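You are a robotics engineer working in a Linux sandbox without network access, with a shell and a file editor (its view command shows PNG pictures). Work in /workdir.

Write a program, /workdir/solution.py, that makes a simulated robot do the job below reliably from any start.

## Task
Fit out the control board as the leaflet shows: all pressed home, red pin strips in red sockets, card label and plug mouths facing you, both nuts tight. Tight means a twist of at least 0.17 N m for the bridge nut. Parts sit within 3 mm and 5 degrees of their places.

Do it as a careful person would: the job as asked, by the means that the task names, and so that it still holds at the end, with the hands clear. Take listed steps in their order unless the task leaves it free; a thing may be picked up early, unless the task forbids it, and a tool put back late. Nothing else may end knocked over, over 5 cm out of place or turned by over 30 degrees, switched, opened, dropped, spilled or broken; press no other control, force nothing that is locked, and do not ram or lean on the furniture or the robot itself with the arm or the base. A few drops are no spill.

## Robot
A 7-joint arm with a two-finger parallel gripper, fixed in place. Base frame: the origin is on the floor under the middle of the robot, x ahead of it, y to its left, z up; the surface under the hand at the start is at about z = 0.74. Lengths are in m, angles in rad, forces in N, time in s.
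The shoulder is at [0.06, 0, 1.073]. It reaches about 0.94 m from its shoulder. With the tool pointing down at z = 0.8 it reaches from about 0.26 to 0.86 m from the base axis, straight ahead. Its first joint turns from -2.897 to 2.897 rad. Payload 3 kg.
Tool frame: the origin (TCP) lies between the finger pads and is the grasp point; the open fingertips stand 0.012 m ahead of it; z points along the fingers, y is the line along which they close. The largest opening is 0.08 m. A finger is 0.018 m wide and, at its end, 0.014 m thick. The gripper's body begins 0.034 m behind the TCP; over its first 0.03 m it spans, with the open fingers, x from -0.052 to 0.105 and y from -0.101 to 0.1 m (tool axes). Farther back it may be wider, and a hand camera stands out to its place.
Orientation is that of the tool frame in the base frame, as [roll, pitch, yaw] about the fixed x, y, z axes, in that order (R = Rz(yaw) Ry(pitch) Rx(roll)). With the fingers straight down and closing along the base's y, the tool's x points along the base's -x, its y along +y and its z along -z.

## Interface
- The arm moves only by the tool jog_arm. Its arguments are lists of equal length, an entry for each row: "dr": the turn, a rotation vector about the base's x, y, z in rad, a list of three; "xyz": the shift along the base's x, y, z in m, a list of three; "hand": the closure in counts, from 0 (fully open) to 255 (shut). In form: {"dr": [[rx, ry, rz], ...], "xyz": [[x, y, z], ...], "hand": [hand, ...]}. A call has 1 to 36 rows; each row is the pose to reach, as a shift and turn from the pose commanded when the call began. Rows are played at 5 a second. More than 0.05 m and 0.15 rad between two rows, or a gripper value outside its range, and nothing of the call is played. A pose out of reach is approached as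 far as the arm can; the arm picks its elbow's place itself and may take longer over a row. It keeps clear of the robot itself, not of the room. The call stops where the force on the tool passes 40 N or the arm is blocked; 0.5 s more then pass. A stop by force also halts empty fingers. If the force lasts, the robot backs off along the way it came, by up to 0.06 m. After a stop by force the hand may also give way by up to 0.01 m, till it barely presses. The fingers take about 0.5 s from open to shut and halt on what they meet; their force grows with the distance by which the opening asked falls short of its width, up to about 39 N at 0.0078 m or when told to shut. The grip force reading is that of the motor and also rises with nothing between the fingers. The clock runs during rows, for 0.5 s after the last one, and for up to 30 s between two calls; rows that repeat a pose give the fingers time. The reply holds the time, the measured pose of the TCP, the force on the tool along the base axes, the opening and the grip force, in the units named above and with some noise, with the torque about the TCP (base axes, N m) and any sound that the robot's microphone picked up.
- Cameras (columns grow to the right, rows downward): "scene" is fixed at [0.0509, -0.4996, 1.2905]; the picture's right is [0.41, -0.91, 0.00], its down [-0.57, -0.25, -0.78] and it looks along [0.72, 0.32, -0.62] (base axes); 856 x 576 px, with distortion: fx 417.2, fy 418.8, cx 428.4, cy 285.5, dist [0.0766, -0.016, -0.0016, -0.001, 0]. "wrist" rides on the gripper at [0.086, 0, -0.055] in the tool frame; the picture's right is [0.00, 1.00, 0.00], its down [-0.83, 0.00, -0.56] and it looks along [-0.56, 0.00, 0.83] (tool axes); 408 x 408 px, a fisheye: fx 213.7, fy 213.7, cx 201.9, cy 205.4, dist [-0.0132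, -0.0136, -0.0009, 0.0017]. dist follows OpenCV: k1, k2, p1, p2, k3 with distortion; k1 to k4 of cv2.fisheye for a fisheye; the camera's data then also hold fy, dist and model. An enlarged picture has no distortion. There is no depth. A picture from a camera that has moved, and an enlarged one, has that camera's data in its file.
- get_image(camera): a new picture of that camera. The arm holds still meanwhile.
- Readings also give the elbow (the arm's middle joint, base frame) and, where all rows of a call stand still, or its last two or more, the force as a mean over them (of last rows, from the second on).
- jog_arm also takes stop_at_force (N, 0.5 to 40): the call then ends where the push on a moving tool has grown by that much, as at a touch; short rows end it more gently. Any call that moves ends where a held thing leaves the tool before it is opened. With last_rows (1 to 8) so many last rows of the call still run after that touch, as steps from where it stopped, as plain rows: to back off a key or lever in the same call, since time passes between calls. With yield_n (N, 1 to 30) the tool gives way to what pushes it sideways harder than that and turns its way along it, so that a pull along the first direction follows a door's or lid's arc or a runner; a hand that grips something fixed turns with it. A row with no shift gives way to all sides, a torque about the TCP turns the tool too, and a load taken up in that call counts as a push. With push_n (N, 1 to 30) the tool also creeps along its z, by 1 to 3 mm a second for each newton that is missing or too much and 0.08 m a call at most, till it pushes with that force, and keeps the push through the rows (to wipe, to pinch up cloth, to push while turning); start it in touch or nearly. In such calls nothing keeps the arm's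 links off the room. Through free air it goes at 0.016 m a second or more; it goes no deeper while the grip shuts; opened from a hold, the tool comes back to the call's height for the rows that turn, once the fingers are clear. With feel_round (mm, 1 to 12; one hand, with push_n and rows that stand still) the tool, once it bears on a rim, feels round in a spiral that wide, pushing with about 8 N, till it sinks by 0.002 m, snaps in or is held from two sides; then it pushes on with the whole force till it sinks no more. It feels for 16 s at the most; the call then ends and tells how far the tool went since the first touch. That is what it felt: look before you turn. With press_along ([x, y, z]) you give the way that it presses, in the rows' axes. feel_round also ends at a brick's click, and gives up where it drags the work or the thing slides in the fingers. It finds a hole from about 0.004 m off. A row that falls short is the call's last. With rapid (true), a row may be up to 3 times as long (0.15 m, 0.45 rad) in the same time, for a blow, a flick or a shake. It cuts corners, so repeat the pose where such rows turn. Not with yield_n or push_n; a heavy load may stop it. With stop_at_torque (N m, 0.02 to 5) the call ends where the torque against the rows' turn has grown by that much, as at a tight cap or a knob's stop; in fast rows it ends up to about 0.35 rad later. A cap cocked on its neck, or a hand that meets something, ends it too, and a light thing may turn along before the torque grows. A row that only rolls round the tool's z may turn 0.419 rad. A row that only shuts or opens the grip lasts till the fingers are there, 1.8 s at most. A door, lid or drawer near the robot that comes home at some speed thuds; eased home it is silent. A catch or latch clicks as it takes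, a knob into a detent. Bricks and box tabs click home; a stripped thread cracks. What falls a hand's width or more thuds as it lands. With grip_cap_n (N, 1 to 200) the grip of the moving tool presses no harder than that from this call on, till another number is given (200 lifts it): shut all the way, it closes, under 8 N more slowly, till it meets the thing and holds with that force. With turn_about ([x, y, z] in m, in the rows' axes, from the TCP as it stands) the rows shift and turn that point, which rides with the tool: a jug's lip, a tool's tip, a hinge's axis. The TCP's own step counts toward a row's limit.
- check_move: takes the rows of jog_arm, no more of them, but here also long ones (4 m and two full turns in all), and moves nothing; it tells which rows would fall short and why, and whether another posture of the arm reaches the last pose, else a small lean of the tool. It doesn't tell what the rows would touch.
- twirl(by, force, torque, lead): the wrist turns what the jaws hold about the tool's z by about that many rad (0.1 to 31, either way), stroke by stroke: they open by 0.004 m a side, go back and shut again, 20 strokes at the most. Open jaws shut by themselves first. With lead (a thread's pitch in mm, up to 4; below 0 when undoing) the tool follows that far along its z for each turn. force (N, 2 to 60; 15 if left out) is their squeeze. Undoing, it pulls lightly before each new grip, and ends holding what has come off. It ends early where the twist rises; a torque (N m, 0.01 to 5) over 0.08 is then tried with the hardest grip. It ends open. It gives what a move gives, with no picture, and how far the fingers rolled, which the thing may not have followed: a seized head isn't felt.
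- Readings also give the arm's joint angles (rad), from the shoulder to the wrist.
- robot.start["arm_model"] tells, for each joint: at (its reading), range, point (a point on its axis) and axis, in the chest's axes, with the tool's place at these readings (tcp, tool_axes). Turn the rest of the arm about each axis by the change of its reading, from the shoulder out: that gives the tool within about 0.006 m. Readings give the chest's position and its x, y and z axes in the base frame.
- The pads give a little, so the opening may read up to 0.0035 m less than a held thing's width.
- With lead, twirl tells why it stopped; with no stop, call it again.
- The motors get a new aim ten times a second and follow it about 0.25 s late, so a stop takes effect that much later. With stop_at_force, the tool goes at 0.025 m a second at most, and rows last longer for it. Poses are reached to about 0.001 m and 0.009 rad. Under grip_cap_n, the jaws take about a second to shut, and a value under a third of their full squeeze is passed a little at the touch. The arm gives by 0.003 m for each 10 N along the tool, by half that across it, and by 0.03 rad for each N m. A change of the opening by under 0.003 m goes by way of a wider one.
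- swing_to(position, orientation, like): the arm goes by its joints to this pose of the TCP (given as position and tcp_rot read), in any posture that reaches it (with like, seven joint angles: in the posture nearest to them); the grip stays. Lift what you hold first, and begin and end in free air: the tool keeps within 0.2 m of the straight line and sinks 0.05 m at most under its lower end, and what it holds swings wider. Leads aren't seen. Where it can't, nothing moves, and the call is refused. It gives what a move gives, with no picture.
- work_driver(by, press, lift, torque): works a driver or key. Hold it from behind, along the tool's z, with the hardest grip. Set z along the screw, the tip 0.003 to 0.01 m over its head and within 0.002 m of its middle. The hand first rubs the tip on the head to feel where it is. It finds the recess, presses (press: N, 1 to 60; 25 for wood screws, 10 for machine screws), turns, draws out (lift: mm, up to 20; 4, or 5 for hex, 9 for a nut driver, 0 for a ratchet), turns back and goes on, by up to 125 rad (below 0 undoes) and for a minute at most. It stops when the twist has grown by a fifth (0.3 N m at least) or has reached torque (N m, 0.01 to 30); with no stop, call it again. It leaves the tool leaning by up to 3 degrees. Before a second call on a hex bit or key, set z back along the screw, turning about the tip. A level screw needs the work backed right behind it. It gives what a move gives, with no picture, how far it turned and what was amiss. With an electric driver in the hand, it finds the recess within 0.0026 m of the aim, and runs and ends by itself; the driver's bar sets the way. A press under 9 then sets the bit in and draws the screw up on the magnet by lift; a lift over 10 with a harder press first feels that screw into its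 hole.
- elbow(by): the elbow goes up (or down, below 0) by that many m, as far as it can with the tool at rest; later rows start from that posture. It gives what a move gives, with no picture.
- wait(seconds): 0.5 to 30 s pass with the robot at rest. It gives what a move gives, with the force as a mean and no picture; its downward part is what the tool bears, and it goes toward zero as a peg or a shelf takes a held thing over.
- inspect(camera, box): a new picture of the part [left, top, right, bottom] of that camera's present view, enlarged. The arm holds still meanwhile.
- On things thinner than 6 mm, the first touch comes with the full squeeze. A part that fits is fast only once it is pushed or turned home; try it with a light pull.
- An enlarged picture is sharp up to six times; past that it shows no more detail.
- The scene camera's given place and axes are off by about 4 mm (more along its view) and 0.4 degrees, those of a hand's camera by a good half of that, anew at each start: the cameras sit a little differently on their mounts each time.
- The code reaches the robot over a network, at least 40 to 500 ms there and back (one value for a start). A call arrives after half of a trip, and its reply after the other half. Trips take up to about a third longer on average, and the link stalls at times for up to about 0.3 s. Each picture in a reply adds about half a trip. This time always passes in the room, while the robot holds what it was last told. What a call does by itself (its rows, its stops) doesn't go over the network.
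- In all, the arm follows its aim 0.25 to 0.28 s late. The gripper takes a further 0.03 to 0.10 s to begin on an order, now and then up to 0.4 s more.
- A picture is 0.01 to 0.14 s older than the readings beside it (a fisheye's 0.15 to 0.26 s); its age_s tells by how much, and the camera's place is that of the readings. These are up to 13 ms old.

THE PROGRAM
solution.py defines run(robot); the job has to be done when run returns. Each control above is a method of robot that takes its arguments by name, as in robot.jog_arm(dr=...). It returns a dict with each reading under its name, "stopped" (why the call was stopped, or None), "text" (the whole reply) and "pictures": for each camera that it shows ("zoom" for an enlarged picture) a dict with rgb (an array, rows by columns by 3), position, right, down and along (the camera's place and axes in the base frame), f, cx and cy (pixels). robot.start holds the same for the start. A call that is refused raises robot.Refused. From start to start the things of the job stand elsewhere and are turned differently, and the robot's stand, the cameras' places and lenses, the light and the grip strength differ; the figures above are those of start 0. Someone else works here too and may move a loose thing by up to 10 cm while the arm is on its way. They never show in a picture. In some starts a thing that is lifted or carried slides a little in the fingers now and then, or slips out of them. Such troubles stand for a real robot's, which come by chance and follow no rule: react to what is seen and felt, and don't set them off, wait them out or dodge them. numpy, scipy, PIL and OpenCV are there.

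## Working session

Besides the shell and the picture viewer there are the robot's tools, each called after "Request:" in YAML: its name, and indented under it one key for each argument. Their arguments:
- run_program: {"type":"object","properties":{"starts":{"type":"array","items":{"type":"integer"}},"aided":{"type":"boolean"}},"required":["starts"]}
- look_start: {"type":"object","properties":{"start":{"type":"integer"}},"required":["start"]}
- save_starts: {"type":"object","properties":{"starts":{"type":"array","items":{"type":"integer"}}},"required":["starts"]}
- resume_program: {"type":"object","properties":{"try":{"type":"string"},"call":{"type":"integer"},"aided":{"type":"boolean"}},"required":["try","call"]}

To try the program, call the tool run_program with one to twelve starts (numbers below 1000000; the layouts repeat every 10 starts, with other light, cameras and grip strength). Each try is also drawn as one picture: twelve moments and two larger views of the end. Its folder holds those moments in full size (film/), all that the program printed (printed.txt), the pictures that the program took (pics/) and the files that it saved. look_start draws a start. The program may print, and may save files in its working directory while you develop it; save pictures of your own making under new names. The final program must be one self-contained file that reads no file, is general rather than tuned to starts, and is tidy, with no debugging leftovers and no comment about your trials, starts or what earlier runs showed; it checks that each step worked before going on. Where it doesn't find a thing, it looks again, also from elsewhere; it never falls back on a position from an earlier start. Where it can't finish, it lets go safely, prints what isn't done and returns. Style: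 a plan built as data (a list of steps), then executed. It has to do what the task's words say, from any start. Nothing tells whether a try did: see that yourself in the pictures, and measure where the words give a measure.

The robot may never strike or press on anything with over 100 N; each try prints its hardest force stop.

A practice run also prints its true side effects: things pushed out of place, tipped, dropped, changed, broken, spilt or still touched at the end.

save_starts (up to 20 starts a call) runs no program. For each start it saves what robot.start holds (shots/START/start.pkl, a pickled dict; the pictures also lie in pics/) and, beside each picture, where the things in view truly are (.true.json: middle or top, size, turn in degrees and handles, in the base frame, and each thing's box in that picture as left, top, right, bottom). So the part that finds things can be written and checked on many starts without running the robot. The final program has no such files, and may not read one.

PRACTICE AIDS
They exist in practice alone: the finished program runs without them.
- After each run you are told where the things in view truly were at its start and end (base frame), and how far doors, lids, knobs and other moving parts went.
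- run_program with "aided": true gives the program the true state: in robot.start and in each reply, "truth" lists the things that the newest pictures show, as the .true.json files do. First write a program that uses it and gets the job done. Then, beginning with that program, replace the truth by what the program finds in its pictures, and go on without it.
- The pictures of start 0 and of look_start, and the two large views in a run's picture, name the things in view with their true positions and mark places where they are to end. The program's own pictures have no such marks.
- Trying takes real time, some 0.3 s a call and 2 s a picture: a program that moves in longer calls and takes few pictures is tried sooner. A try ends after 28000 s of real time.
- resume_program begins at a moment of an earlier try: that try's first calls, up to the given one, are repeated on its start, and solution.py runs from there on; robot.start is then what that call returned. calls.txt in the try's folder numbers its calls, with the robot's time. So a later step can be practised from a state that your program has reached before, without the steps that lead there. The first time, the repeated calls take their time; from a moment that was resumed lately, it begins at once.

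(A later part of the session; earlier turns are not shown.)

Request:
run_program:
  starts: [1,2,15,18,19]
  aided: true

```text
start 1: the program ran to its end; ended at 1399 s after 638 calls; force stops 0; side effects: none; picture: runs/028_start1/film.png
truly, at the start (base frame, m): control board middle [0.646, 0.061, 0.77], turned -92.0 degrees; fan bridge middle [0.581, 0.333, 0.761], turned -90.0 degrees; blue stepper driver middle [0.829, 0.296, 0.751], turned 89.0 degrees; blue stepper driver middle [0.768, -0.011, 0.751], turned -17.0 degrees; blue stepper driver middle [0.531, 0.112, 0.751], turned -144.0 degrees; blue stepper driver middle [0.395, 0.245, 0.751], turned 150.0 degrees; gold stepper driver middle [0.754, 0.471, 0.751], turned -13.0 degrees; gold stepper driver middle [0.507, 0.424, 0.75], turned -161.0 degrees; red fuse middle [0.476, -0.273, 0.742], turned -118.0 degrees; blue fuse middle [0.708, -0.241, 0.746], turned -67.0 degrees; yellow fuse middle [0.542, -0.14, 0.746], turned 93.0 degrees; terminal plug middle [0.472, 0.083, 0.751], turned -174.0 degrees; terminal plug middle [0.479, -0.008, 0.751], turned 103.0 degrees; terminal plug middle [0.77, -0.074, 0.751], turned 33.0 degrees; plug-in relay middle [0.79, -0.309, 0.755], turned -64.0 degrees; radio module middle [0.732, -0.42, 0.748], turned -138.0 degrees
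truly, at the end (base frame, m): control board middle [0.646, 0.061, 0.77], turned -92.0 degrees; fan bridge middle [0.581, 0.333, 0.761], turned -90.0 degrees; blue stepper driver middle [0.686, 0.045, 0.765], turned -92.0 degrees; blue stepper driver middle [0.688, 0.135, 0.765], turned -92.0 degrees; blue stepper driver middle [0.687, 0.075, 0.765], turned -92.0 degrees; blue stepper driver middle [0.688, 0.105, 0.765], turned -92.0 degrees; gold stepper driver middle [0.685, 0.014, 0.766], turned -92.0 degrees; gold stepper driver middle [0.397, 0.301, 0.75], turned 164.0 degrees; blue fuse middle [0.708, -0.241, 0.746], turned -67.0 degrees; yellow fuse middle [0.542, -0.14, 0.746], turned 93.0 degrees; terminal plug middle [0.472, 0.083, 0.751], turned -174.0 degrees; terminal plug middle [0.479, -0.008, 0.751], turned 103.0 degrees; terminal plug middle [0.77, -0.074, 0.751], turned 33.0 degrees; plug-in relay middle [0.79, -0.309, 0.755], turned -64.0 degrees; radio module middle [0.732, -0.42, 0.748], turned -138.0 degrees; memory card middle [0.582, -0.267, 0.76], turned -90.0 degrees
blue driver: the blue driver isn't where it was
blue driver: the arm fell short
Not done: gold driver, red fuse, blue fuse, yellow fuse, plug, plug, plug, memory stick, memory card, radio module, relay, fan bridge, nut, nut
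1398 s 145 cpu 187 pics

start 2: the program ran to its end; ended at 2642 s after 1113 calls; force stops 1, the hardest at 40 N; side effects: none; picture: runs/028_start2/film.png
truly, at the start (base frame, m): control board middle [0.648, 0.103, 0.77], turned -95.0 degrees; fan bridge middle [0.5, 0.123, 0.747], turned 84.0 degrees; blue stepper driver middle [0.736, 0.571, 0.751], turned 19.0 degrees; blue stepper driver middle [0.634, 0.527, 0.751], turned 41.0 degrees; blue stepper driver middle [0.736, 0.528, 0.747], turned 179.0 degrees; blue stepper driver middle [0.754, 0.358, 0.755], turned -133.0 degrees; gold stepper driver middle [0.473, 0.296, 0.751], turned 103.0 degrees; gold stepper driver middle [0.667, 0.432, 0.755], turned 131.0 degrees; red fuse middle [0.401, -0.138, 0.742], turned 145.0 degrees; blue fuse middle [0.771, -0.029, 0.742], turned -139.0 degrees; yellow fuse middle [0.553, -0.283, 0.746], turned 146.0 degrees; terminal plug middle [0.674, -0.127, 0.755], turned 44.0 degrees; terminal plug middle [0.82, -0.204, 0.751], turned 180.0 degrees; terminal plug middle [0.776, 0.038, 0.751], turned 35.0 degrees; plug-in relay middle [0.638, -0.38, 0.755], turned -113.0 degrees; radio module middle [0.543, -0.145, 0.752], turned 117.0 degrees
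truly, at the end (base frame, m): control board middle [0.648, 0.103, 0.77], turned -95.0 degrees; fan bridge middle [0.688, 0.099, 0.79], turned -95.0 degrees; blue stepper driver middle [0.689, 0.114, 0.765], turned -95.0 degrees; blue stepper driver middle [0.694, 0.174, 0.765], turned -95.0 degrees; blue stepper driver middle [0.686, 0.084, 0.765], turned -95.0 degrees; blue stepper driver middle [0.692, 0.145, 0.765], turned -95.0 degrees; gold stepper driver middle [0.684, 0.055, 0.765], turned -95.0 degrees; gold stepper driver middle [0.681, 0.025, 0.765], turned -95.0 degrees; red fuse middle [0.652, 0.193, 0.764], turned 85.0 degrees; blue fuse middle [0.649, 0.159, 0.764], turned 85.0 degrees; yellow fuse middle [0.646, 0.126, 0.764], turned 85.0 degrees; terminal plug middle [0.61, 0.197, 0.764], turned -95.0 degrees; terminal plug middle [0.607, 0.163, 0.764], turned -95.0 degrees; terminal plug middle [0.604, 0.129, 0.764], turned -95.0 degrees; plug-in relay middle [0.603, 0.091, 0.768], turned 85.0 degrees; radio module middle [0.601, 0.052, 0.763], turned -95.0 degrees
blue driver: stopped in row 14: the force on the tool passed its limit at 40 N (the readings are from after the stop); the commanded pose is now the measured one
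blue driver: the arm fell short
blue driver: the arm fell short
blue driver: the blue driver isn't where it was
blue driver: the arm fell short
blue driver: the arm fell short
nut: something is in the hand's way: the arm fell short
nut: the arm fell short
nut: the arm fell short
nut: the arm fell short
nut: the arm fell short
nut: the arm fell short
Traceback (most recent call last):
  File "solution.py", line 2407, in run
    try: _run(Spy(robot))
         ~~~~^^^^^^^^^^^^
  File "solution.py", line 2304, in run
    if not job.carry_out(step):
           ~~~~~~~~~~~~~^^^^^^
  File "solution.py", line 2248, in carry_out
    if self.advance(step):
       ~~~~~~~~~~~~^^^^^^
  File "solution.py", line 2277, in advance
    self.fit(step, move.goal)
    ~~~~~~~~^^^^^^^^^^^^^^^^^
  File "solution.py", line 2383, in new
    try: r = old(self, *a, **k)
             ~~~^^^^^^^^^^^^^^^
  File "solution.py", line 2292, in fit
    handler.tighten()
    ~~~~~~~~~~~~~~~^^
  File "solution.py", line 2383, in new
    try: r = old(self, *a, **k)
             ~~~^^^^^^^^^^^^^^^
  File "solution.py", line 2186, in tighten
    stopped = arm.heed(arm.robot.twirl(by=25, force=15, torque=NUT_TORQUE, lead=1))
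                       ~~~~~~~~~~~~~~~^^^^^^^^^^^^^^^^^^^^^^^^^^^^^^^^^^^^^^^^^^^^
  File "solution.py", line 2402, in g
    if r.get('clock', 0) > DEV.get('limit', 1e9): raise SystemError('time limit')
                                                  ^^^^^^^^^^^^^^^^^^^^^^^^^^^^^^^
SystemError: time limit
2573 s 244 cpu 353 pics

start 15: the program ran to its end; ended at 1697 s after 1098 calls; force stops 0; side effects: none; picture: runs/028_start15/film.png
truly, at the start (base frame, m): control board middle [0.662, 0.053, 0.77], turned 88.0 degrees; fan bridge middle [0.518, 0.411, 0.759], turned -45.0 degrees; blue stepper driver middle [0.453, 0.206, 0.751], turned -79.0 degrees; blue stepper driver middle [0.809, 0.287, 0.751], turned 172.0 degrees; blue stepper driver middle [0.747, 0.441, 0.755], turned 73.0 degrees; blue stepper driver middle [0.653, 0.398, 0.751], turned -160.0 degrees; gold stepper driver middle [0.784, 0.195, 0.751], turned 125.0 degrees; gold stepper driver middle [0.849, 0.357, 0.751], turned 159.0 degrees; red fuse middle [0.534, 0.032, 0.742], turned 158.0 degrees; blue fuse middle [0.55, -0.384, 0.742], turned -179.0 degrees; yellow fuse middle [0.791, -0.224, 0.742], turned -175.0 degrees; terminal plug middle [0.541, -0.336, 0.755], turned -80.0 degrees; terminal plug middle [0.46, -0.017, 0.751], turned 19.0 degrees; terminal plug middle [0.614, -0.265, 0.755], turned -53.0 degrees; plug-in relay middle [0.511, -0.189, 0.755], turned -29.0 degrees; radio module middle [0.732, -0.327, 0.752], turned -91.0 degrees
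truly, at the end (base frame, m): control board middle [0.66, 0.033, 0.77], turned 91.0 degrees; fan bridge middle [0.518, 0.411, 0.759], turned -45.0 degrees; blue stepper driver middle [0.452, 0.208, 0.751], turned -78.0 degrees; blue stepper driver middle [0.811, 0.286, 0.751], turned 172.0 degrees; blue stepper driver middle [0.746, 0.439, 0.756], turned 75.0 degrees; blue stepper driver middle [0.653, 0.398, 0.751], turned -160.0 degrees; gold stepper driver middle [0.784, 0.195, 0.751], turned 125.0 degrees; gold stepper driver middle [0.849, 0.357, 0.751], turned 159.0 degrees; red fuse middle [0.534, 0.032, 0.742], turned 158.0 degrees; terminal plug middle [0.541, -0.336, 0.755], turned -80.0 degrees; terminal plug middle [0.46, -0.017, 0.751], turned 19.0 degrees; terminal plug middle [0.614, -0.265, 0.755], turned -53.0 degrees; plug-in relay middle [0.511, -0.189, 0.755], turned -29.0 degrees; memory card middle [0.583, -0.272, 0.76], turned -90.0 degrees; memory stick middle [0.582, -0.33, 0.764], turned -90.0 degrees; bridge nut middle [0.513, -0.268, 0.746], turned 50.0 degrees
blue driver: stopped in row 10: it sank and bears again, or is held from two sides; the commanded pose is now the measured one
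blue driver: the arm fell short
blue driver: stopped in row 10: it sank and bears again, or is held from two sides; the commanded pose is now the measured one
blue driver: the board isn't where it was
blue driver: the arm fell short
blue driver: the board isn't where it was
blue driver: stopped in row 10: it sank and bears again, or is held from two sides; the commanded pose is now the measured one
blue driver: the arm fell short
blue driver: stopped in row 10: it sank and bears again, or is held from two sides; the commanded pose is now the measured one
blue driver: stopped in row 10: it sank and bears again, or is held from two sides; the commanded pose is now the measured one
blue driver: the arm fell short
blue driver: stopped in row 10: it sank and bears again, or is held from two sides; the commanded pose is now the measured one
Not done: blue driver, blue driver, blue driver, blue driver, gold driver, gold driver, red fuse, blue fuse, yellow fuse, plug, plug, plug, memory stick, memory card, radio module, relay, fan bridge, nut, nut
1697 s 214 cpu 522 pics

start 18: the program ran to its end; ended at 872 s after 635 calls; force stops 0; side effects: none; picture: runs/028_start18/film.png
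truly, at the start (base frame, m): control board middle [0.633, 0.094, 0.77], turned -86.0 degrees; fan bridge middle [0.537, 0.381, 0.759], turned -119.0 degrees; blue stepper driver middle [0.747, 0.344, 0.755], turned 68.0 degrees; blue stepper driver middle [0.44, 0.139, 0.751], turned 72.0 degrees; blue stepper driver middle [0.758, 0.146, 0.751], turned 72.0 degrees; blue stepper driver middle [0.765, 0.304, 0.755], turned 114.0 degrees; gold stepper driver middle [0.66, 0.277, 0.755], turned -19.0 degrees; gold stepper driver middle [0.462, 0.234, 0.751], turned 109.0 degrees; red fuse middle [0.551, -0.295, 0.746], turned 98.0 degrees; blue fuse middle [0.703, -0.112, 0.746], turned -119.0 degrees; yellow fuse middle [0.771, 0.107, 0.742], turned 6.0 degrees; terminal plug middle [0.457, -0.095, 0.751], turned -42.0 degrees; terminal plug middle [0.873, -0.23, 0.751], turned 42.0 degrees; terminal plug middle [0.707, -0.357, 0.751], turned 95.0 degrees; plug-in relay middle [0.8, -0.179, 0.755], turned -114.0 degrees; radio module middle [0.41, -0.073, 0.748], turned 152.0 degrees
truly, at the end (base frame, m): control board middle [0.635, 0.104, 0.77], turned -85.0 degrees; fan bridge middle [0.537, 0.381, 0.759], turned -119.0 degrees; blue stepper driver middle [0.747, 0.344, 0.755], turned 68.0 degrees; blue stepper driver middle [0.44, 0.14, 0.751], turned 72.0 degrees; blue stepper driver middle [0.758, 0.146, 0.751], turned 72.0 degrees; blue stepper driver middle [0.765, 0.302, 0.755], turned 114.0 degrees; gold stepper driver middle [0.66, 0.276, 0.755], turned -19.0 degrees; gold stepper driver middle [0.462, 0.234, 0.751], turned 109.0 degrees; red fuse middle [0.551, -0.295, 0.746], turned 98.0 degrees; blue fuse middle [0.703, -0.112, 0.746], turned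 -119.0 degrees; yellow fuse middle [0.771, 0.107, 0.742], turned 6.0 degrees; terminal plug middle [0.457, -0.095, 0.751], turned -42.0 degrees; terminal plug middle [0.873, -0.23, 0.751], turned 42.0 degrees; terminal plug middle [0.707, -0.357, 0.751], turned 95.0 degrees; plug-in relay middle [0.8, -0.179, 0.755], turned -114.0 degrees; radio module middle [0.41, -0.073, 0.748], turned 152.0 degrees
blue driver: stopped in row 10: it sank and bears again, or is held from two sides; the commanded pose is now the measured one
blue driver: the arm fell short
blue driver: the arm fell short
blue driver: the board isn't where it was
blue driver: the arm fell short
blue driver: no clear way for the arm
blue driver: the board isn't where it was
blue driver: the arm fell short
blue driver: no clear way for the arm
blue driver: the board isn't where it was
blue driver: the arm fell short
blue driver: no clear way for the arm
Not done: blue driver, blue driver, blue driver, blue driver, gold driver, gold driver, red fuse, blue fuse, yellow fuse, plug, plug, plug, memory stick, memory card, radio module, relay, fan bridge, nut, nut
872 s 116 cpu 330 pics

start 19: the program ran to its end; ended at 1254 s after 763 calls; force stops 0; side effects: none; picture: runs/028_start19/film.png
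truly, at the start (base frame, m): control board middle [0.661, 0.048, 0.77], turned -90.0 degrees; fan bridge middle [0.469, 0.402, 0.747], turned -98.0 degrees; blue stepper driver middle [0.728, 0.435, 0.755], turned -22.0 degrees; blue stepper driver middle [0.568, 0.356, 0.755], turned 66.0 degrees; blue stepper driver middle [0.66, 0.345, 0.755], turned 91.0 degrees; blue stepper driver middle [0.716, 0.393, 0.755], turned 77.0 degrees; gold stepper driver middle [0.655, 0.383, 0.755], turned 97.0 degrees; gold stepper driver middle [0.495, 0.087, 0.751], turned 136.0 degrees; red fuse middle [0.865, -0.275, 0.742], turned 24.0 degrees; blue fuse middle [0.536, -0.29, 0.75], turned 91.0 degrees; yellow fuse middle [0.694, -0.277, 0.746], turned -83.0 degrees; terminal plug middle [0.618, -0.138, 0.755], turned -69.0 degrees; terminal plug middle [0.559, 0.054, 0.751], turned 92.0 degrees; terminal plug middle [0.771, -0.076, 0.751], turned 61.0 degrees; plug-in relay middle [0.508, -0.131, 0.755], turned 153.0 degrees; radio module middle [0.745, -0.388, 0.75], turned -4.0 degrees
truly, at the end (base frame, m): control board middle [0.663, 0.057, 0.77], turned -89.0 degrees; fan bridge middle [0.469, 0.402, 0.747], turned -98.0 degrees; blue stepper driver middle [0.728, 0.435, 0.755], turned -22.0 degrees; blue stepper driver middle [0.568, 0.357, 0.755], turned 66.0 degrees; blue stepper driver middle [0.632, 0.312, 0.755], turned 58.0 degrees; blue stepper driver middle [0.715, 0.393, 0.755], turned 77.0 degrees; gold stepper driver middle [0.655, 0.383, 0.755], turned 97.0 degrees; gold stepper driver middle [0.495, 0.087, 0.751], turned 136.0 degrees; red fuse middle [0.865, -0.275, 0.742], turned 24.0 degrees; blue fuse middle [0.536, -0.29, 0.75], turned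 91.0 degrees; yellow fuse middle [0.694, -0.277, 0.746], turned -83.0 degrees; terminal plug middle [0.618, -0.138, 0.755], turned -69.0 degrees; terminal plug middle [0.559, 0.054, 0.751], turned 92.0 degrees; terminal plug middle [0.771, -0.076, 0.751], turned 61.0 degrees; plug-in relay middle [0.508, -0.131, 0.755], turned 153.0 degrees; radio module middle [0.745, -0.388, 0.75], turned -4.0 degrees
blue driver: the blue driver isn't where it was
blue driver: the arm fell short
blue driver: the arm fell short
blue driver: stopped in row 10: it sank and bears again, or is held from two sides; the commanded pose is now the measured one
blue driver: the arm fell short
blue driver: the board isn't where it was
blue driver: the board isn't where it was
blue driver: the arm fell short
blue driver: the board isn't where it was
blue driver: the board isn't where it was
blue driver: the arm fell short
blue driver: the board isn't where it was
Not done: blue driver, blue driver, blue driver, blue driver, gold driver, gold driver, red fuse, blue fuse, yellow fuse, plug, plug, plug, memory stick, memory card, radio module, relay, fan bridge, nut, nut
1254 s 165 cpu 389 pics
```

```bash
cd /workdir; awk 'NR%12==1' /tmp/mem.log | head -20; grep -v -E "identify|swing|swept" runs/028_start2/log.txt | cut -c1-200 | head -120
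```

```text
  85.5  16.3 p24    ! jog_arm  stopped in row 14: the force on the tool passed its limit at 40 N (the readings are from after the stop); the commanded pose is no [-0.3, -0.6, 0.4]
  89.4  16.3 p24 TROUBLE in push stopped in row 14: the force on the tool passed its limit at 40 N (the readings are from after the stop); the commanded pose is now the measured one s19760 e0.87 c0.95
  89.4  16.3 p24 TROUBLE in survey stopped in row 14: the force on the tool passed its limit at 40 N (the readings are from after the stop); the commanded pose is now the measured one
 124.8  17.1 p39 travel (690.0 484.0 360.0|180.0 0.0 180.0) err 26.5 None
 130.8  17.3 p42 TROUBLE in travel the arm fell short
 130.8  17.3 p42 TROUBLE in sweep the arm fell short
 130.8  17.3 p42 TROUBLE in survey the arm fell short
 137.2  17.3 p42 TROUBLE in travel the arm fell short
 137.2  17.3 p42 TROUBLE in sweep the arm fell short
 137.2  17.3 p42 TROUBLE in survey the arm fell short
 143.6  17.3 p42 travel (400.0 414.0 360.0|180.0 0.0 180.0) err 9.1 [-0.19 -0.03  0.19  0.03  0.02 -0.01 -0.01]
 173.6  18.1 p57 travel (620.0 -414.0 360.0|180.0 0.0 180.0) err 2.3 [ 0.07  0.   -0.1  -0.    0.04 -0.   -0.03]
 216.7  22.2 p66   push 3  [497.4 -270.3 12.1|180.0 -0.2 -85.1] d [ -0.3  -0.2 -14.9] [0.2 0.  0.2] 
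 278.7  26.9 p80 calibrated [ 3.9 -2.1 -0.1  0.2 -0.6 -1.5  1.4] (647.5 102.3 -0.2|-0.0 -0.0 -94.7)
 328.3  37.1 p99 travel (596.8 -337.2 129.2|-180.0 0.0 179.9) err 2.6 [-0.08  0.01  0.09 -0.01 -0.07  0.    0.04]
 378.2  38.5 p114 travel (706.8 444.5 147.3|180.0 0.0 0.0) err 2.4 [-0.05  0.01  0.08 -0.01 -0.08  0.01  0.03]
 462.4  79.5 p136 surveyed; missing []
 462.4  80.8 p136 MOVE socket blue driver (633.3 526.3 -0.2|0.2 0.1 41.1) -> [694. 174.] [y y-139 p-0>y85 p0 a86 w11.9 o25.4 c0.9]
 478.1  81.1 p137  over s178 e0.93 c0.94 l254 dinf [-0.   -0.09  0.22] 0.2 TRUE blue stepper d d[1.  0.1 0.2] dyaw -0 tilt 0/0 z[ 0. 22.]
 491.0  81.1 p137  took 11.2 [-1.19  0.    0.47]
 499.5  81.2 p138  load s123 e0.89 c0.98 l165 dinf [ 0.   -0.   -0.44]  TRUE blue stepper d d[ 1.1 -0.2  0.6] dyaw -0 tilt 0/0 z[33. 56.]
 499.5  81.3 p138  fixture s856 e0.89 c0.86 l573 dinf [-0.53  0.07]
 504.5  81.3 p138   push 6 y1 [-75.5 40.4 19.4|0.3 0.1 -0.0] d [ 0.1  0.3 -2.3] [-0.3  0.2  4.2] 
 504.5  81.3 p138    ! jog_arm snap  [1.1, 1.1, 17.1]
 507.8  81.3 p138   push 18 y1 [-76.1 40.4 14.0|0.3 0.3 0.1] d [ 0.1  0.5 -5.5] [-1.  -0.2 15.1] snap
 509.9  81.3 p138   push 18 y1 [-76.1 40.4 14.0|0.3 0.3 -0.0] d [0. 0. 0.] [ 0.2  0.2 17.8] 
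 512.4  81.3 p138   push 2 y1 [-76.1 40.4 14.0|-0.1 0.3 0.1] d [0.1 0.  0. ] [2.3 0.8 3.8] 
 517.1  81.4 p139 FITTED blue driver TRUE blue stepper d d[-0.3  0.5 -0.2] dyaw -0 tilt 0/0 z[14. 36.]
 517.1  83.0 p139 MOVE socket blue driver (753.7 357.9 4.0|0.5 0.5 -132.8) -> [691. 144.] [y y47 p-1>y85 p0 a110 w12.5 o25.4 c0.0]
 525.0  83.2 p140 TROUBLE in come_over the blue driver isn't where it was s-171 e0.04 c0.00 l255 dinf
 525.0  83.2 p140 TROUBLE in take the blue driver isn't where it was s-171 e0.04 c0.00 l255 dinf
 567.9  84.1 p155 travel (690.0 -344.0 359.8|180.0 0.0 180.0) err 4.3 [-0.03  0.01  0.04 -0.01 -0.02  0.    0.01]
 574.9  84.3 p158 travel (690.0 70.0 359.8|180.0 0.0 180.0) err 2.0 [-0.25  0.01  0.28  0.01 -0.07 -0.    0.04]
 585.9  84.4 p161 travel (690.0 484.0 359.8|180.0 0.0 180.0) err 26.4 None
 596.3  89.7 p164 TROUBLE in travel the arm fell short
 596.3  89.7 p164 TROUBLE in survey the arm fell short
 602.5  89.7 p164 TROUBLE in travel the arm fell short
 602.5  89.7 p164 TROUBLE in sweep the arm fell short
 602.5  89.7 p164 TROUBLE in survey the arm fell short
 608.9  89.7 p164 travel (400.0 414.0 359.8|180.0 0.0 180.0) err 9.6 [-0.17 -0.03  0.17  0.03  0.01 -0.01 -0.01]
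 639.2  90.5 p179 travel (620.0 -414.0 359.8|180.0 0.0 180.0) err 2.3 [-0.04  0.01  0.06 -0.01 -0.02  0.    0.01]
 672.9  96.1 p190 travel (686.7 276.2 122.2|-180.0 0.0 179.9) err 2.7 [ 0.01 -0.   -0.    0.    0.   -0.    0.  ]
 672.9  97.4 p192 surveyed; missing []
 672.9  97.7 p192 MOVE socket blue driver (723.2 356.5 4.0|-0.0 0.0 -133.2) -> [691. 144.] [y y47 p-0>y85 p0 a110 w12.5 o25.4 c0.0]
 681.5  97.7 p192 travel (723.2 356.5 56.2|-180.0 0.0 -133.2) err 2.2 [-0.09 -0.    0.13  0.01 -0.14 -0.    0.07]
 681.5  97.8 p193  over s189 e0.96 c0.96 l256 dinf [ 0.08 -0.03  0.03] 0.2 TRUE blue stepper d d[-0.9  0.2  0.1] dyaw 0 tilt 0/0 z[ 4. 26.]
 694.3  97.8 p193  took 11.6 [ 0.28  0.   -0.2 ]
 700.1  98.0 p194  load s132 e0.90 c0.98 l164 dinf [ 0.   -0.    0.47]  TRUE blue stepper d d[-0.6 -0.1  0.7] dyaw -0 tilt 0/0 z[33. 55.]
 700.1  98.1 p194  fixture s940 e0.90 c0.89 l608 dinf [-0.47 -0.17]
 705.2  98.1 p194   push 6 y1 [-45.6 40.2 19.3|-0.0 0.1 -0.1] d [-0.2  0.4 -2.5] [-0.4 -0.1  4.4] 
 705.2  98.1 p194    ! jog_arm snap  [-1.0, -0.4, 18.1]
 708.6  98.1 p194   push 18 y1 [-45.1 40.2 14.0|0.1 0.3 -0.1] d [-0.1 -0.6 -5.3] [-1.3 -0.4 15.3] snap
 710.7  98.1 p194   push 18 y1 [-45.1 40.2 14.0|0.1 0.3 -0.1] d [0. 0. 0.] [-0.9 -0.4 18.1] 
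 713.2  98.1 p194   push 2 y1 [-45.1 40.0 14.1|-0.4 0.1 -0.1] d [0.1 0.1 0.1] [1.5 0.2 3.7] 
 717.8  98.2 p195 FITTED blue driver TRUE blue stepper d d[-0.1 -0.1 -0.2] dyaw -0 tilt 1/0 z[14. 36.]
 717.8  99.9 p195 MOVE table blue driver (735.3 570.6 -0.3|-0.0 0.1 19.6) -> [ 350. -360.] [y y20 p-36>y-10 p-36 a56 w12.5 o25.4 c4.5]
 727.1 100.2 p196  over s132 e0.82 c0.99 l248 dinf [ 0.   -0.02  0.23] 0.2 TRUE blue stepper d d[0.7 0.1 0.4] dyaw -1 tilt 0/0 z[ 0. 22.]
 740.4 100.2 p196  took 11.6 [-1.04  0.   -0.04]
 753.7 100.4 p196 travel (343.1 -358.7 54.5|180.0 35.9 169.6) err 1.3 None
 760.0 100.5 p196   push 2  [484.7 -258.7 -0.1|-0.2 -0.1 84.3] d [-0.1  0.1 -1.4] [-0.   0.4  1.3] 
 778.0 102.7 p198 MOVE socket blue driver (350.3 -360.2 -0.5|-0.0 0.0 -10.5) -> [689. 114.] [y y-10 p0>y-95 p-0 a110 w12.5 o25.4 c0.0]
 784.5 102.9 p199  over s176 e0.90 c0.97 l257 dinf [-0.02 -0.01  0.29] 0.1 TRUE blue stepper d d[0.7 0.3 0.5] dyaw 0 tilt 0/0 z[ 0. 22.]
 797.5 102.9 p199  took 11.1 [-0.19  0.    0.88]
 808.4 103.0 p200  load s124 e0.93 c0.91 l152 dinf [-0.    0.    1.41]  TRUE blue stepper d d[0.8 0.5 0.3] dyaw -0 tilt 0/0 z[34. 56.]
 808.4 103.1 p200  fixture s676 e0.88 c0.69 l639 dinf [0.4  0.35]
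 813.5 103.1 p200   push 6 y1 [-14.8 40.5 19.5|0.1 0.1 0.1] d [-0.3  0.3 -2.9] [-1.7  0.6  4. ] 
 813.5 103.1 p200    ! jog_arm snap  [-2.5, -0.8, 17.7]
 816.8 103.1 p200   push 18 y1 [-15.5 40.6 14.2|0.4 -0.2 -0.3] d [ 0.   0.8 -5.3] [-1.4  0.1 15.4] snap
 818.9 103.1 p200   push 18 y1 [-15.6 40.6 14.2|0.5 -0.1 -0.3] d [0. 0. 0.] [-0.4  0.8 18.3] 
 821.4 103.1 p200   push 2 y1 [-15.5 40.6 14.3|0.3 -0.3 -0.2] d [0.  0.  0.1] [1.5 0.4 4.5] 
 826.1 103.2 p201 FITTED blue driver TRUE blue stepper d d[-0.1  0.4 -0.2] dyaw -0 tilt 1/0 z[14. 36.]
 826.1 106.2 p201 MOVE table blue driver (735.3 517.2 8.6|97.5 0.0 178.9) -> [ 361. -360.] [x y-91 p44>y-1 p51 a24 w20.3 o30.3 c5.4]
 840.2 106.4 p202  over s222 e0.95 c1.00 l364 dinf [-0.18  0.39 -0.44] 0.0 TRUE blue stepper d d[ 0.6  0.  -0.6] dyaw 0 tilt 98/97 z[-2. 17.]
 853.2 106.4 p202  took 19.4 [-0.16  0.    0.56]
 872.8 106.5 p202   push 2  [484.2 -247.9 7.2|90.1 0.1 4.0] d [ 0.4 -0.4 -3. ] [-0.4  0.4  1.2] 
 887.6 106.7 p203 travel (368.2 -240.7 116.9|180.0 0.0 179.5) err 3.7 [-0.03 -0.01  0.03  0.01 -0.    0.    0.  ]
 887.6 108.3 p204 MOVE table blue driver (360.5 -360.8 9.0|98.2 -0.1 -90.2) -> [ 349. -360.] [x y180 p53>y-0 p-39 a52 w14.0 o30.3 c8.4]
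 900.6 108.4 p204 travel (334.8 -360.7 46.4|-180.0 -53.2 -0.2) err 2.3 [ 0.2  -0.   -0.2   0.01  0.03  0.07  0.02]
 900.6 108.6 p205  over s216 e0.97 c1.00 l343 dinf [ 0.64  0.05 -0.52] 0.1 TRUE blue stepper d d[ 0.3  0.7 -0.8] dyaw 0 tilt 98/98 z[-2. 17.]
 913.7 108.6 p205  took 13.1 [0.69 0.   0.  ]
 924.5 108.7 p205 travel (341.0 -360.0 56.4|-180.0 39.0 -180.0) err 2.0 [ 0.12  0.01 -0.12 -0.    0.01  0.04  0.02]
 930.9 108.7 p205   push 2  [485.3 -260.3 0.7|6.1 -0.1 -175.3] d [-0.4  0.1 -1.9] [-0.   0.   1.2] 
 945.0 110.1 p207 MOVE socket blue driver (348.2 -359.6 -0.2|0.1 -0.1 89.0) -> [686.  84.] [y y89 p-0>y-95 p-0 a110 w12.5 o25.4 c0.0]
 953.7 110.2 p207 travel (348.3 -359.7 52.0|-180.0 0.1 -91.0) err 2.0 [ 0.1  -0.   -0.08 -0.    0.1   0.01 -0.06]
 953.7 110.3 p208  over s192 e0.96 c0.99 l254 dinf [-0.1   0.11  0.31] 0.2 TRUE blue stepper d d[ 0.6 -0.7  0.2] dyaw 0 tilt 0/0 z[ 0. 22.]
 966.6 110.3 p208  took 11.3 [0.36 0.   0.34]
 977.5 110.5 p209  load s128 e0.93 c0.95 l167 dinf [-0.   -0.    0.88]  TRUE blue stepper d d[ 0.8  0.1 -0.2] dyaw -0 tilt 0/0 z[32. 54.]
 977.5 110.6 p209  fixture s484 e0.87 c0.64 l576 dinf [0.3  0.24]
 982.7 110.6 p209   push 6 y1 [15.1 40.6 20.0|0.2 0.0 -0.2] d [ 0.4  0.5 -1.9] [-1.   0.2  4.7] 
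 982.7 110.6 p209    ! jog_arm snap  [0.9, 0.3, 18.4]
 986.0 110.6 p209   push 18 y1 [14.9 40.6 14.2|0.8 0.0 -0.2] d [-0.2  0.3 -5.8] [-1.   0.4 15. ] snap
 988.1 110.6 p209   push 18 y1 [14.8 40.6 14.2|0.8 0.0 -0.2] d [0.  0.1 0. ] [ 0.2 -0.2 17.6] 
 990.6 110.6 p209   push 2 y1 [14.8 40.5 14.3|0.3 -0.1 -0.2] d [0.1 0.  0.1] [2.6 0.1 3.8] 
 995.0 110.6 p210 FITTED blue driver TRUE blue stepper d d[-0.   0.8 -0.2] dyaw -0 tilt 1/0 z[14. 36.]
 995.0 112.8 p210 MOVE socket gold driver (472.6 295.5 -0.1|0.4 0.3 103.5) -> [684.  54.] [y y104 p0>y-95 p-0 a110 w12.5 o25.4 c0.0]
1012.9 113.1 p211  over s159 e0.96 c0.72 l256 dinf [-0.16 -0.19  0.16] 0.2 TRUE gold stepper d d[ 0.3 -0.4  0.2] dyaw -1 tilt 0/1 z[ 0. 22.]
1025.7 113.1 p211  took 11.3 [-0.35  0.    0.68]
1040.2 113.3 p212  load s99 e0.92 c0.68 l168 dinf [-0.   -0.    1.07]  TRUE gold stepper d d[0.5 0.2 0.6] dyaw -0 tilt 0/0 z[33. 55.]
1040.2 113.4 p212  fixture s383 e0.82 c0.62 l522 dinf [0.24 0.13]
1045.3 113.4 p212   push 6 y1 [45.3 40.1 19.8|-0.2 -0.3 0.0] d [ 0.1  0.2 -1.6] [-0.2 -0.   4.8] 
1045.3 113.4 p212    ! jog_arm snap  [-0.6, 1.3, 19.7]
1048.6 113.4 p212   push 18 y1 [44.4 40.5 14.1|0.1 -0.1 0.0] d [ 0.3  0.8 -5.7] [-0.9  0.4 15.3] snap
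1050.7 113.4 p212   push 18 y1 [44.4 40.5 14.1|0.1 -0.1 0.0] d [0. 0. 0.] [-0.3  1.  17.7] 
1053.2 113.4 p212   push 2 y1 [44.3 40.4 14.1|-0.1 -0.2 0.0] d [0.  0.1 0. ] [2.1 0.4 3.5] 
1058.0 113.5 p213 FITTED gold driver TRUE gold stepper d d[ 0.1  0.3 -0.2] dyaw -0 tilt 1/0 z[14. 36.]
1058.0 113.7 p213 MOVE socket gold driver (666.5 432.0 4.0|-0.0 -0.0 130.9) -> [681.  24.] [y y131 p-0>y-95 p-0 a110 w12.5 o25.4 c0.0]
1074.7 113.8 p213 travel (666.5 432.0 56.2|180.0 0.0 -49.1) err 2.5 [-0.02 -0.    0.03 -0.   -0.04  0.    0.02]
1074.7 114.0 p214  over s182 e0.95 c0.93 l256 dinf [-0.1   0.07  0.47] 0.1 TRUE gold stepper d d[ 0.4 -1.   0.1] dyaw 0 tilt 0/0 z[ 4. 26.]
1088.2 114.0 p214  took 11.2 [ 0.18  0.   -0.22]
1103.9 114.2 p215  load s100 e0.94 c0.67 l168 dinf [-0.   -0.    0.53]  TRUE gold stepper d d[ 0.5  0.2 -0.6] dyaw -0 tilt 0/0 z[32. 54.]
1103.9 114.3 p215  fixture s421 e0.83 c0.66 l486 dinf [0.31 0.01]
1109.2 114.3 p215   push 6 y1 [75.3 40.2 20.7|0.1 0.0 0.0] d [ 0.3  0.2 -1.5] [-0.4  0.4  4.5] 
1109.2 114.4 p215    ! jog_arm snap  [2.5, 0.4, 14.4]
1112.5 114.4 p215   push 18 y1 [74.4 40.2 15.0|0.2 -0.2 -0.1] d [ 0.   1.  -5.7] [-0.5  0.8 14.9] snap
1114.6 114.4 p215   push 18 y1 [74.4 40.2 15.0|0.2 -0.2 -0.1] d [0. 0. 0.] [ 0.3  0.9 17.4] 
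1117.0 114.4 p215   push 2 y1 [74.4 40.0 15.0|-0.2 -0.3 0.0] d [0. 0. 0.] [ 2.5 -0.3  4. ] 
1121.7 114.4 p216 FITTED gold driver TRUE gold stepper d d[ 0.3 -0.2 -0.2] dyaw -0 tilt 1/0 z[14. 36.]
1121.7 118.4 p216 MOVE holder red fuse (395.7 -146.1 1.6|-87.6 0.7 -34.6) -> [723. 384.] [x y55 p52>y0 p-36 a14 w19.1 o29.2 c8.1]
1136.3 118.6 p217  over s156 e0.98 c1.00 l159 dinf [-0.27 -0.37 -0.37] 0.1 TRUE red fuse d[-0.9 -0.2 -0.3] dyaw 180 tilt 87/88 z[-1.  5.]
1149.4 118.6 p217  took 17.6 [-0.38  0.   -1.17]awk: fatal: cannot open file `/tmp/mem.log' for reading: No such file or directory
```

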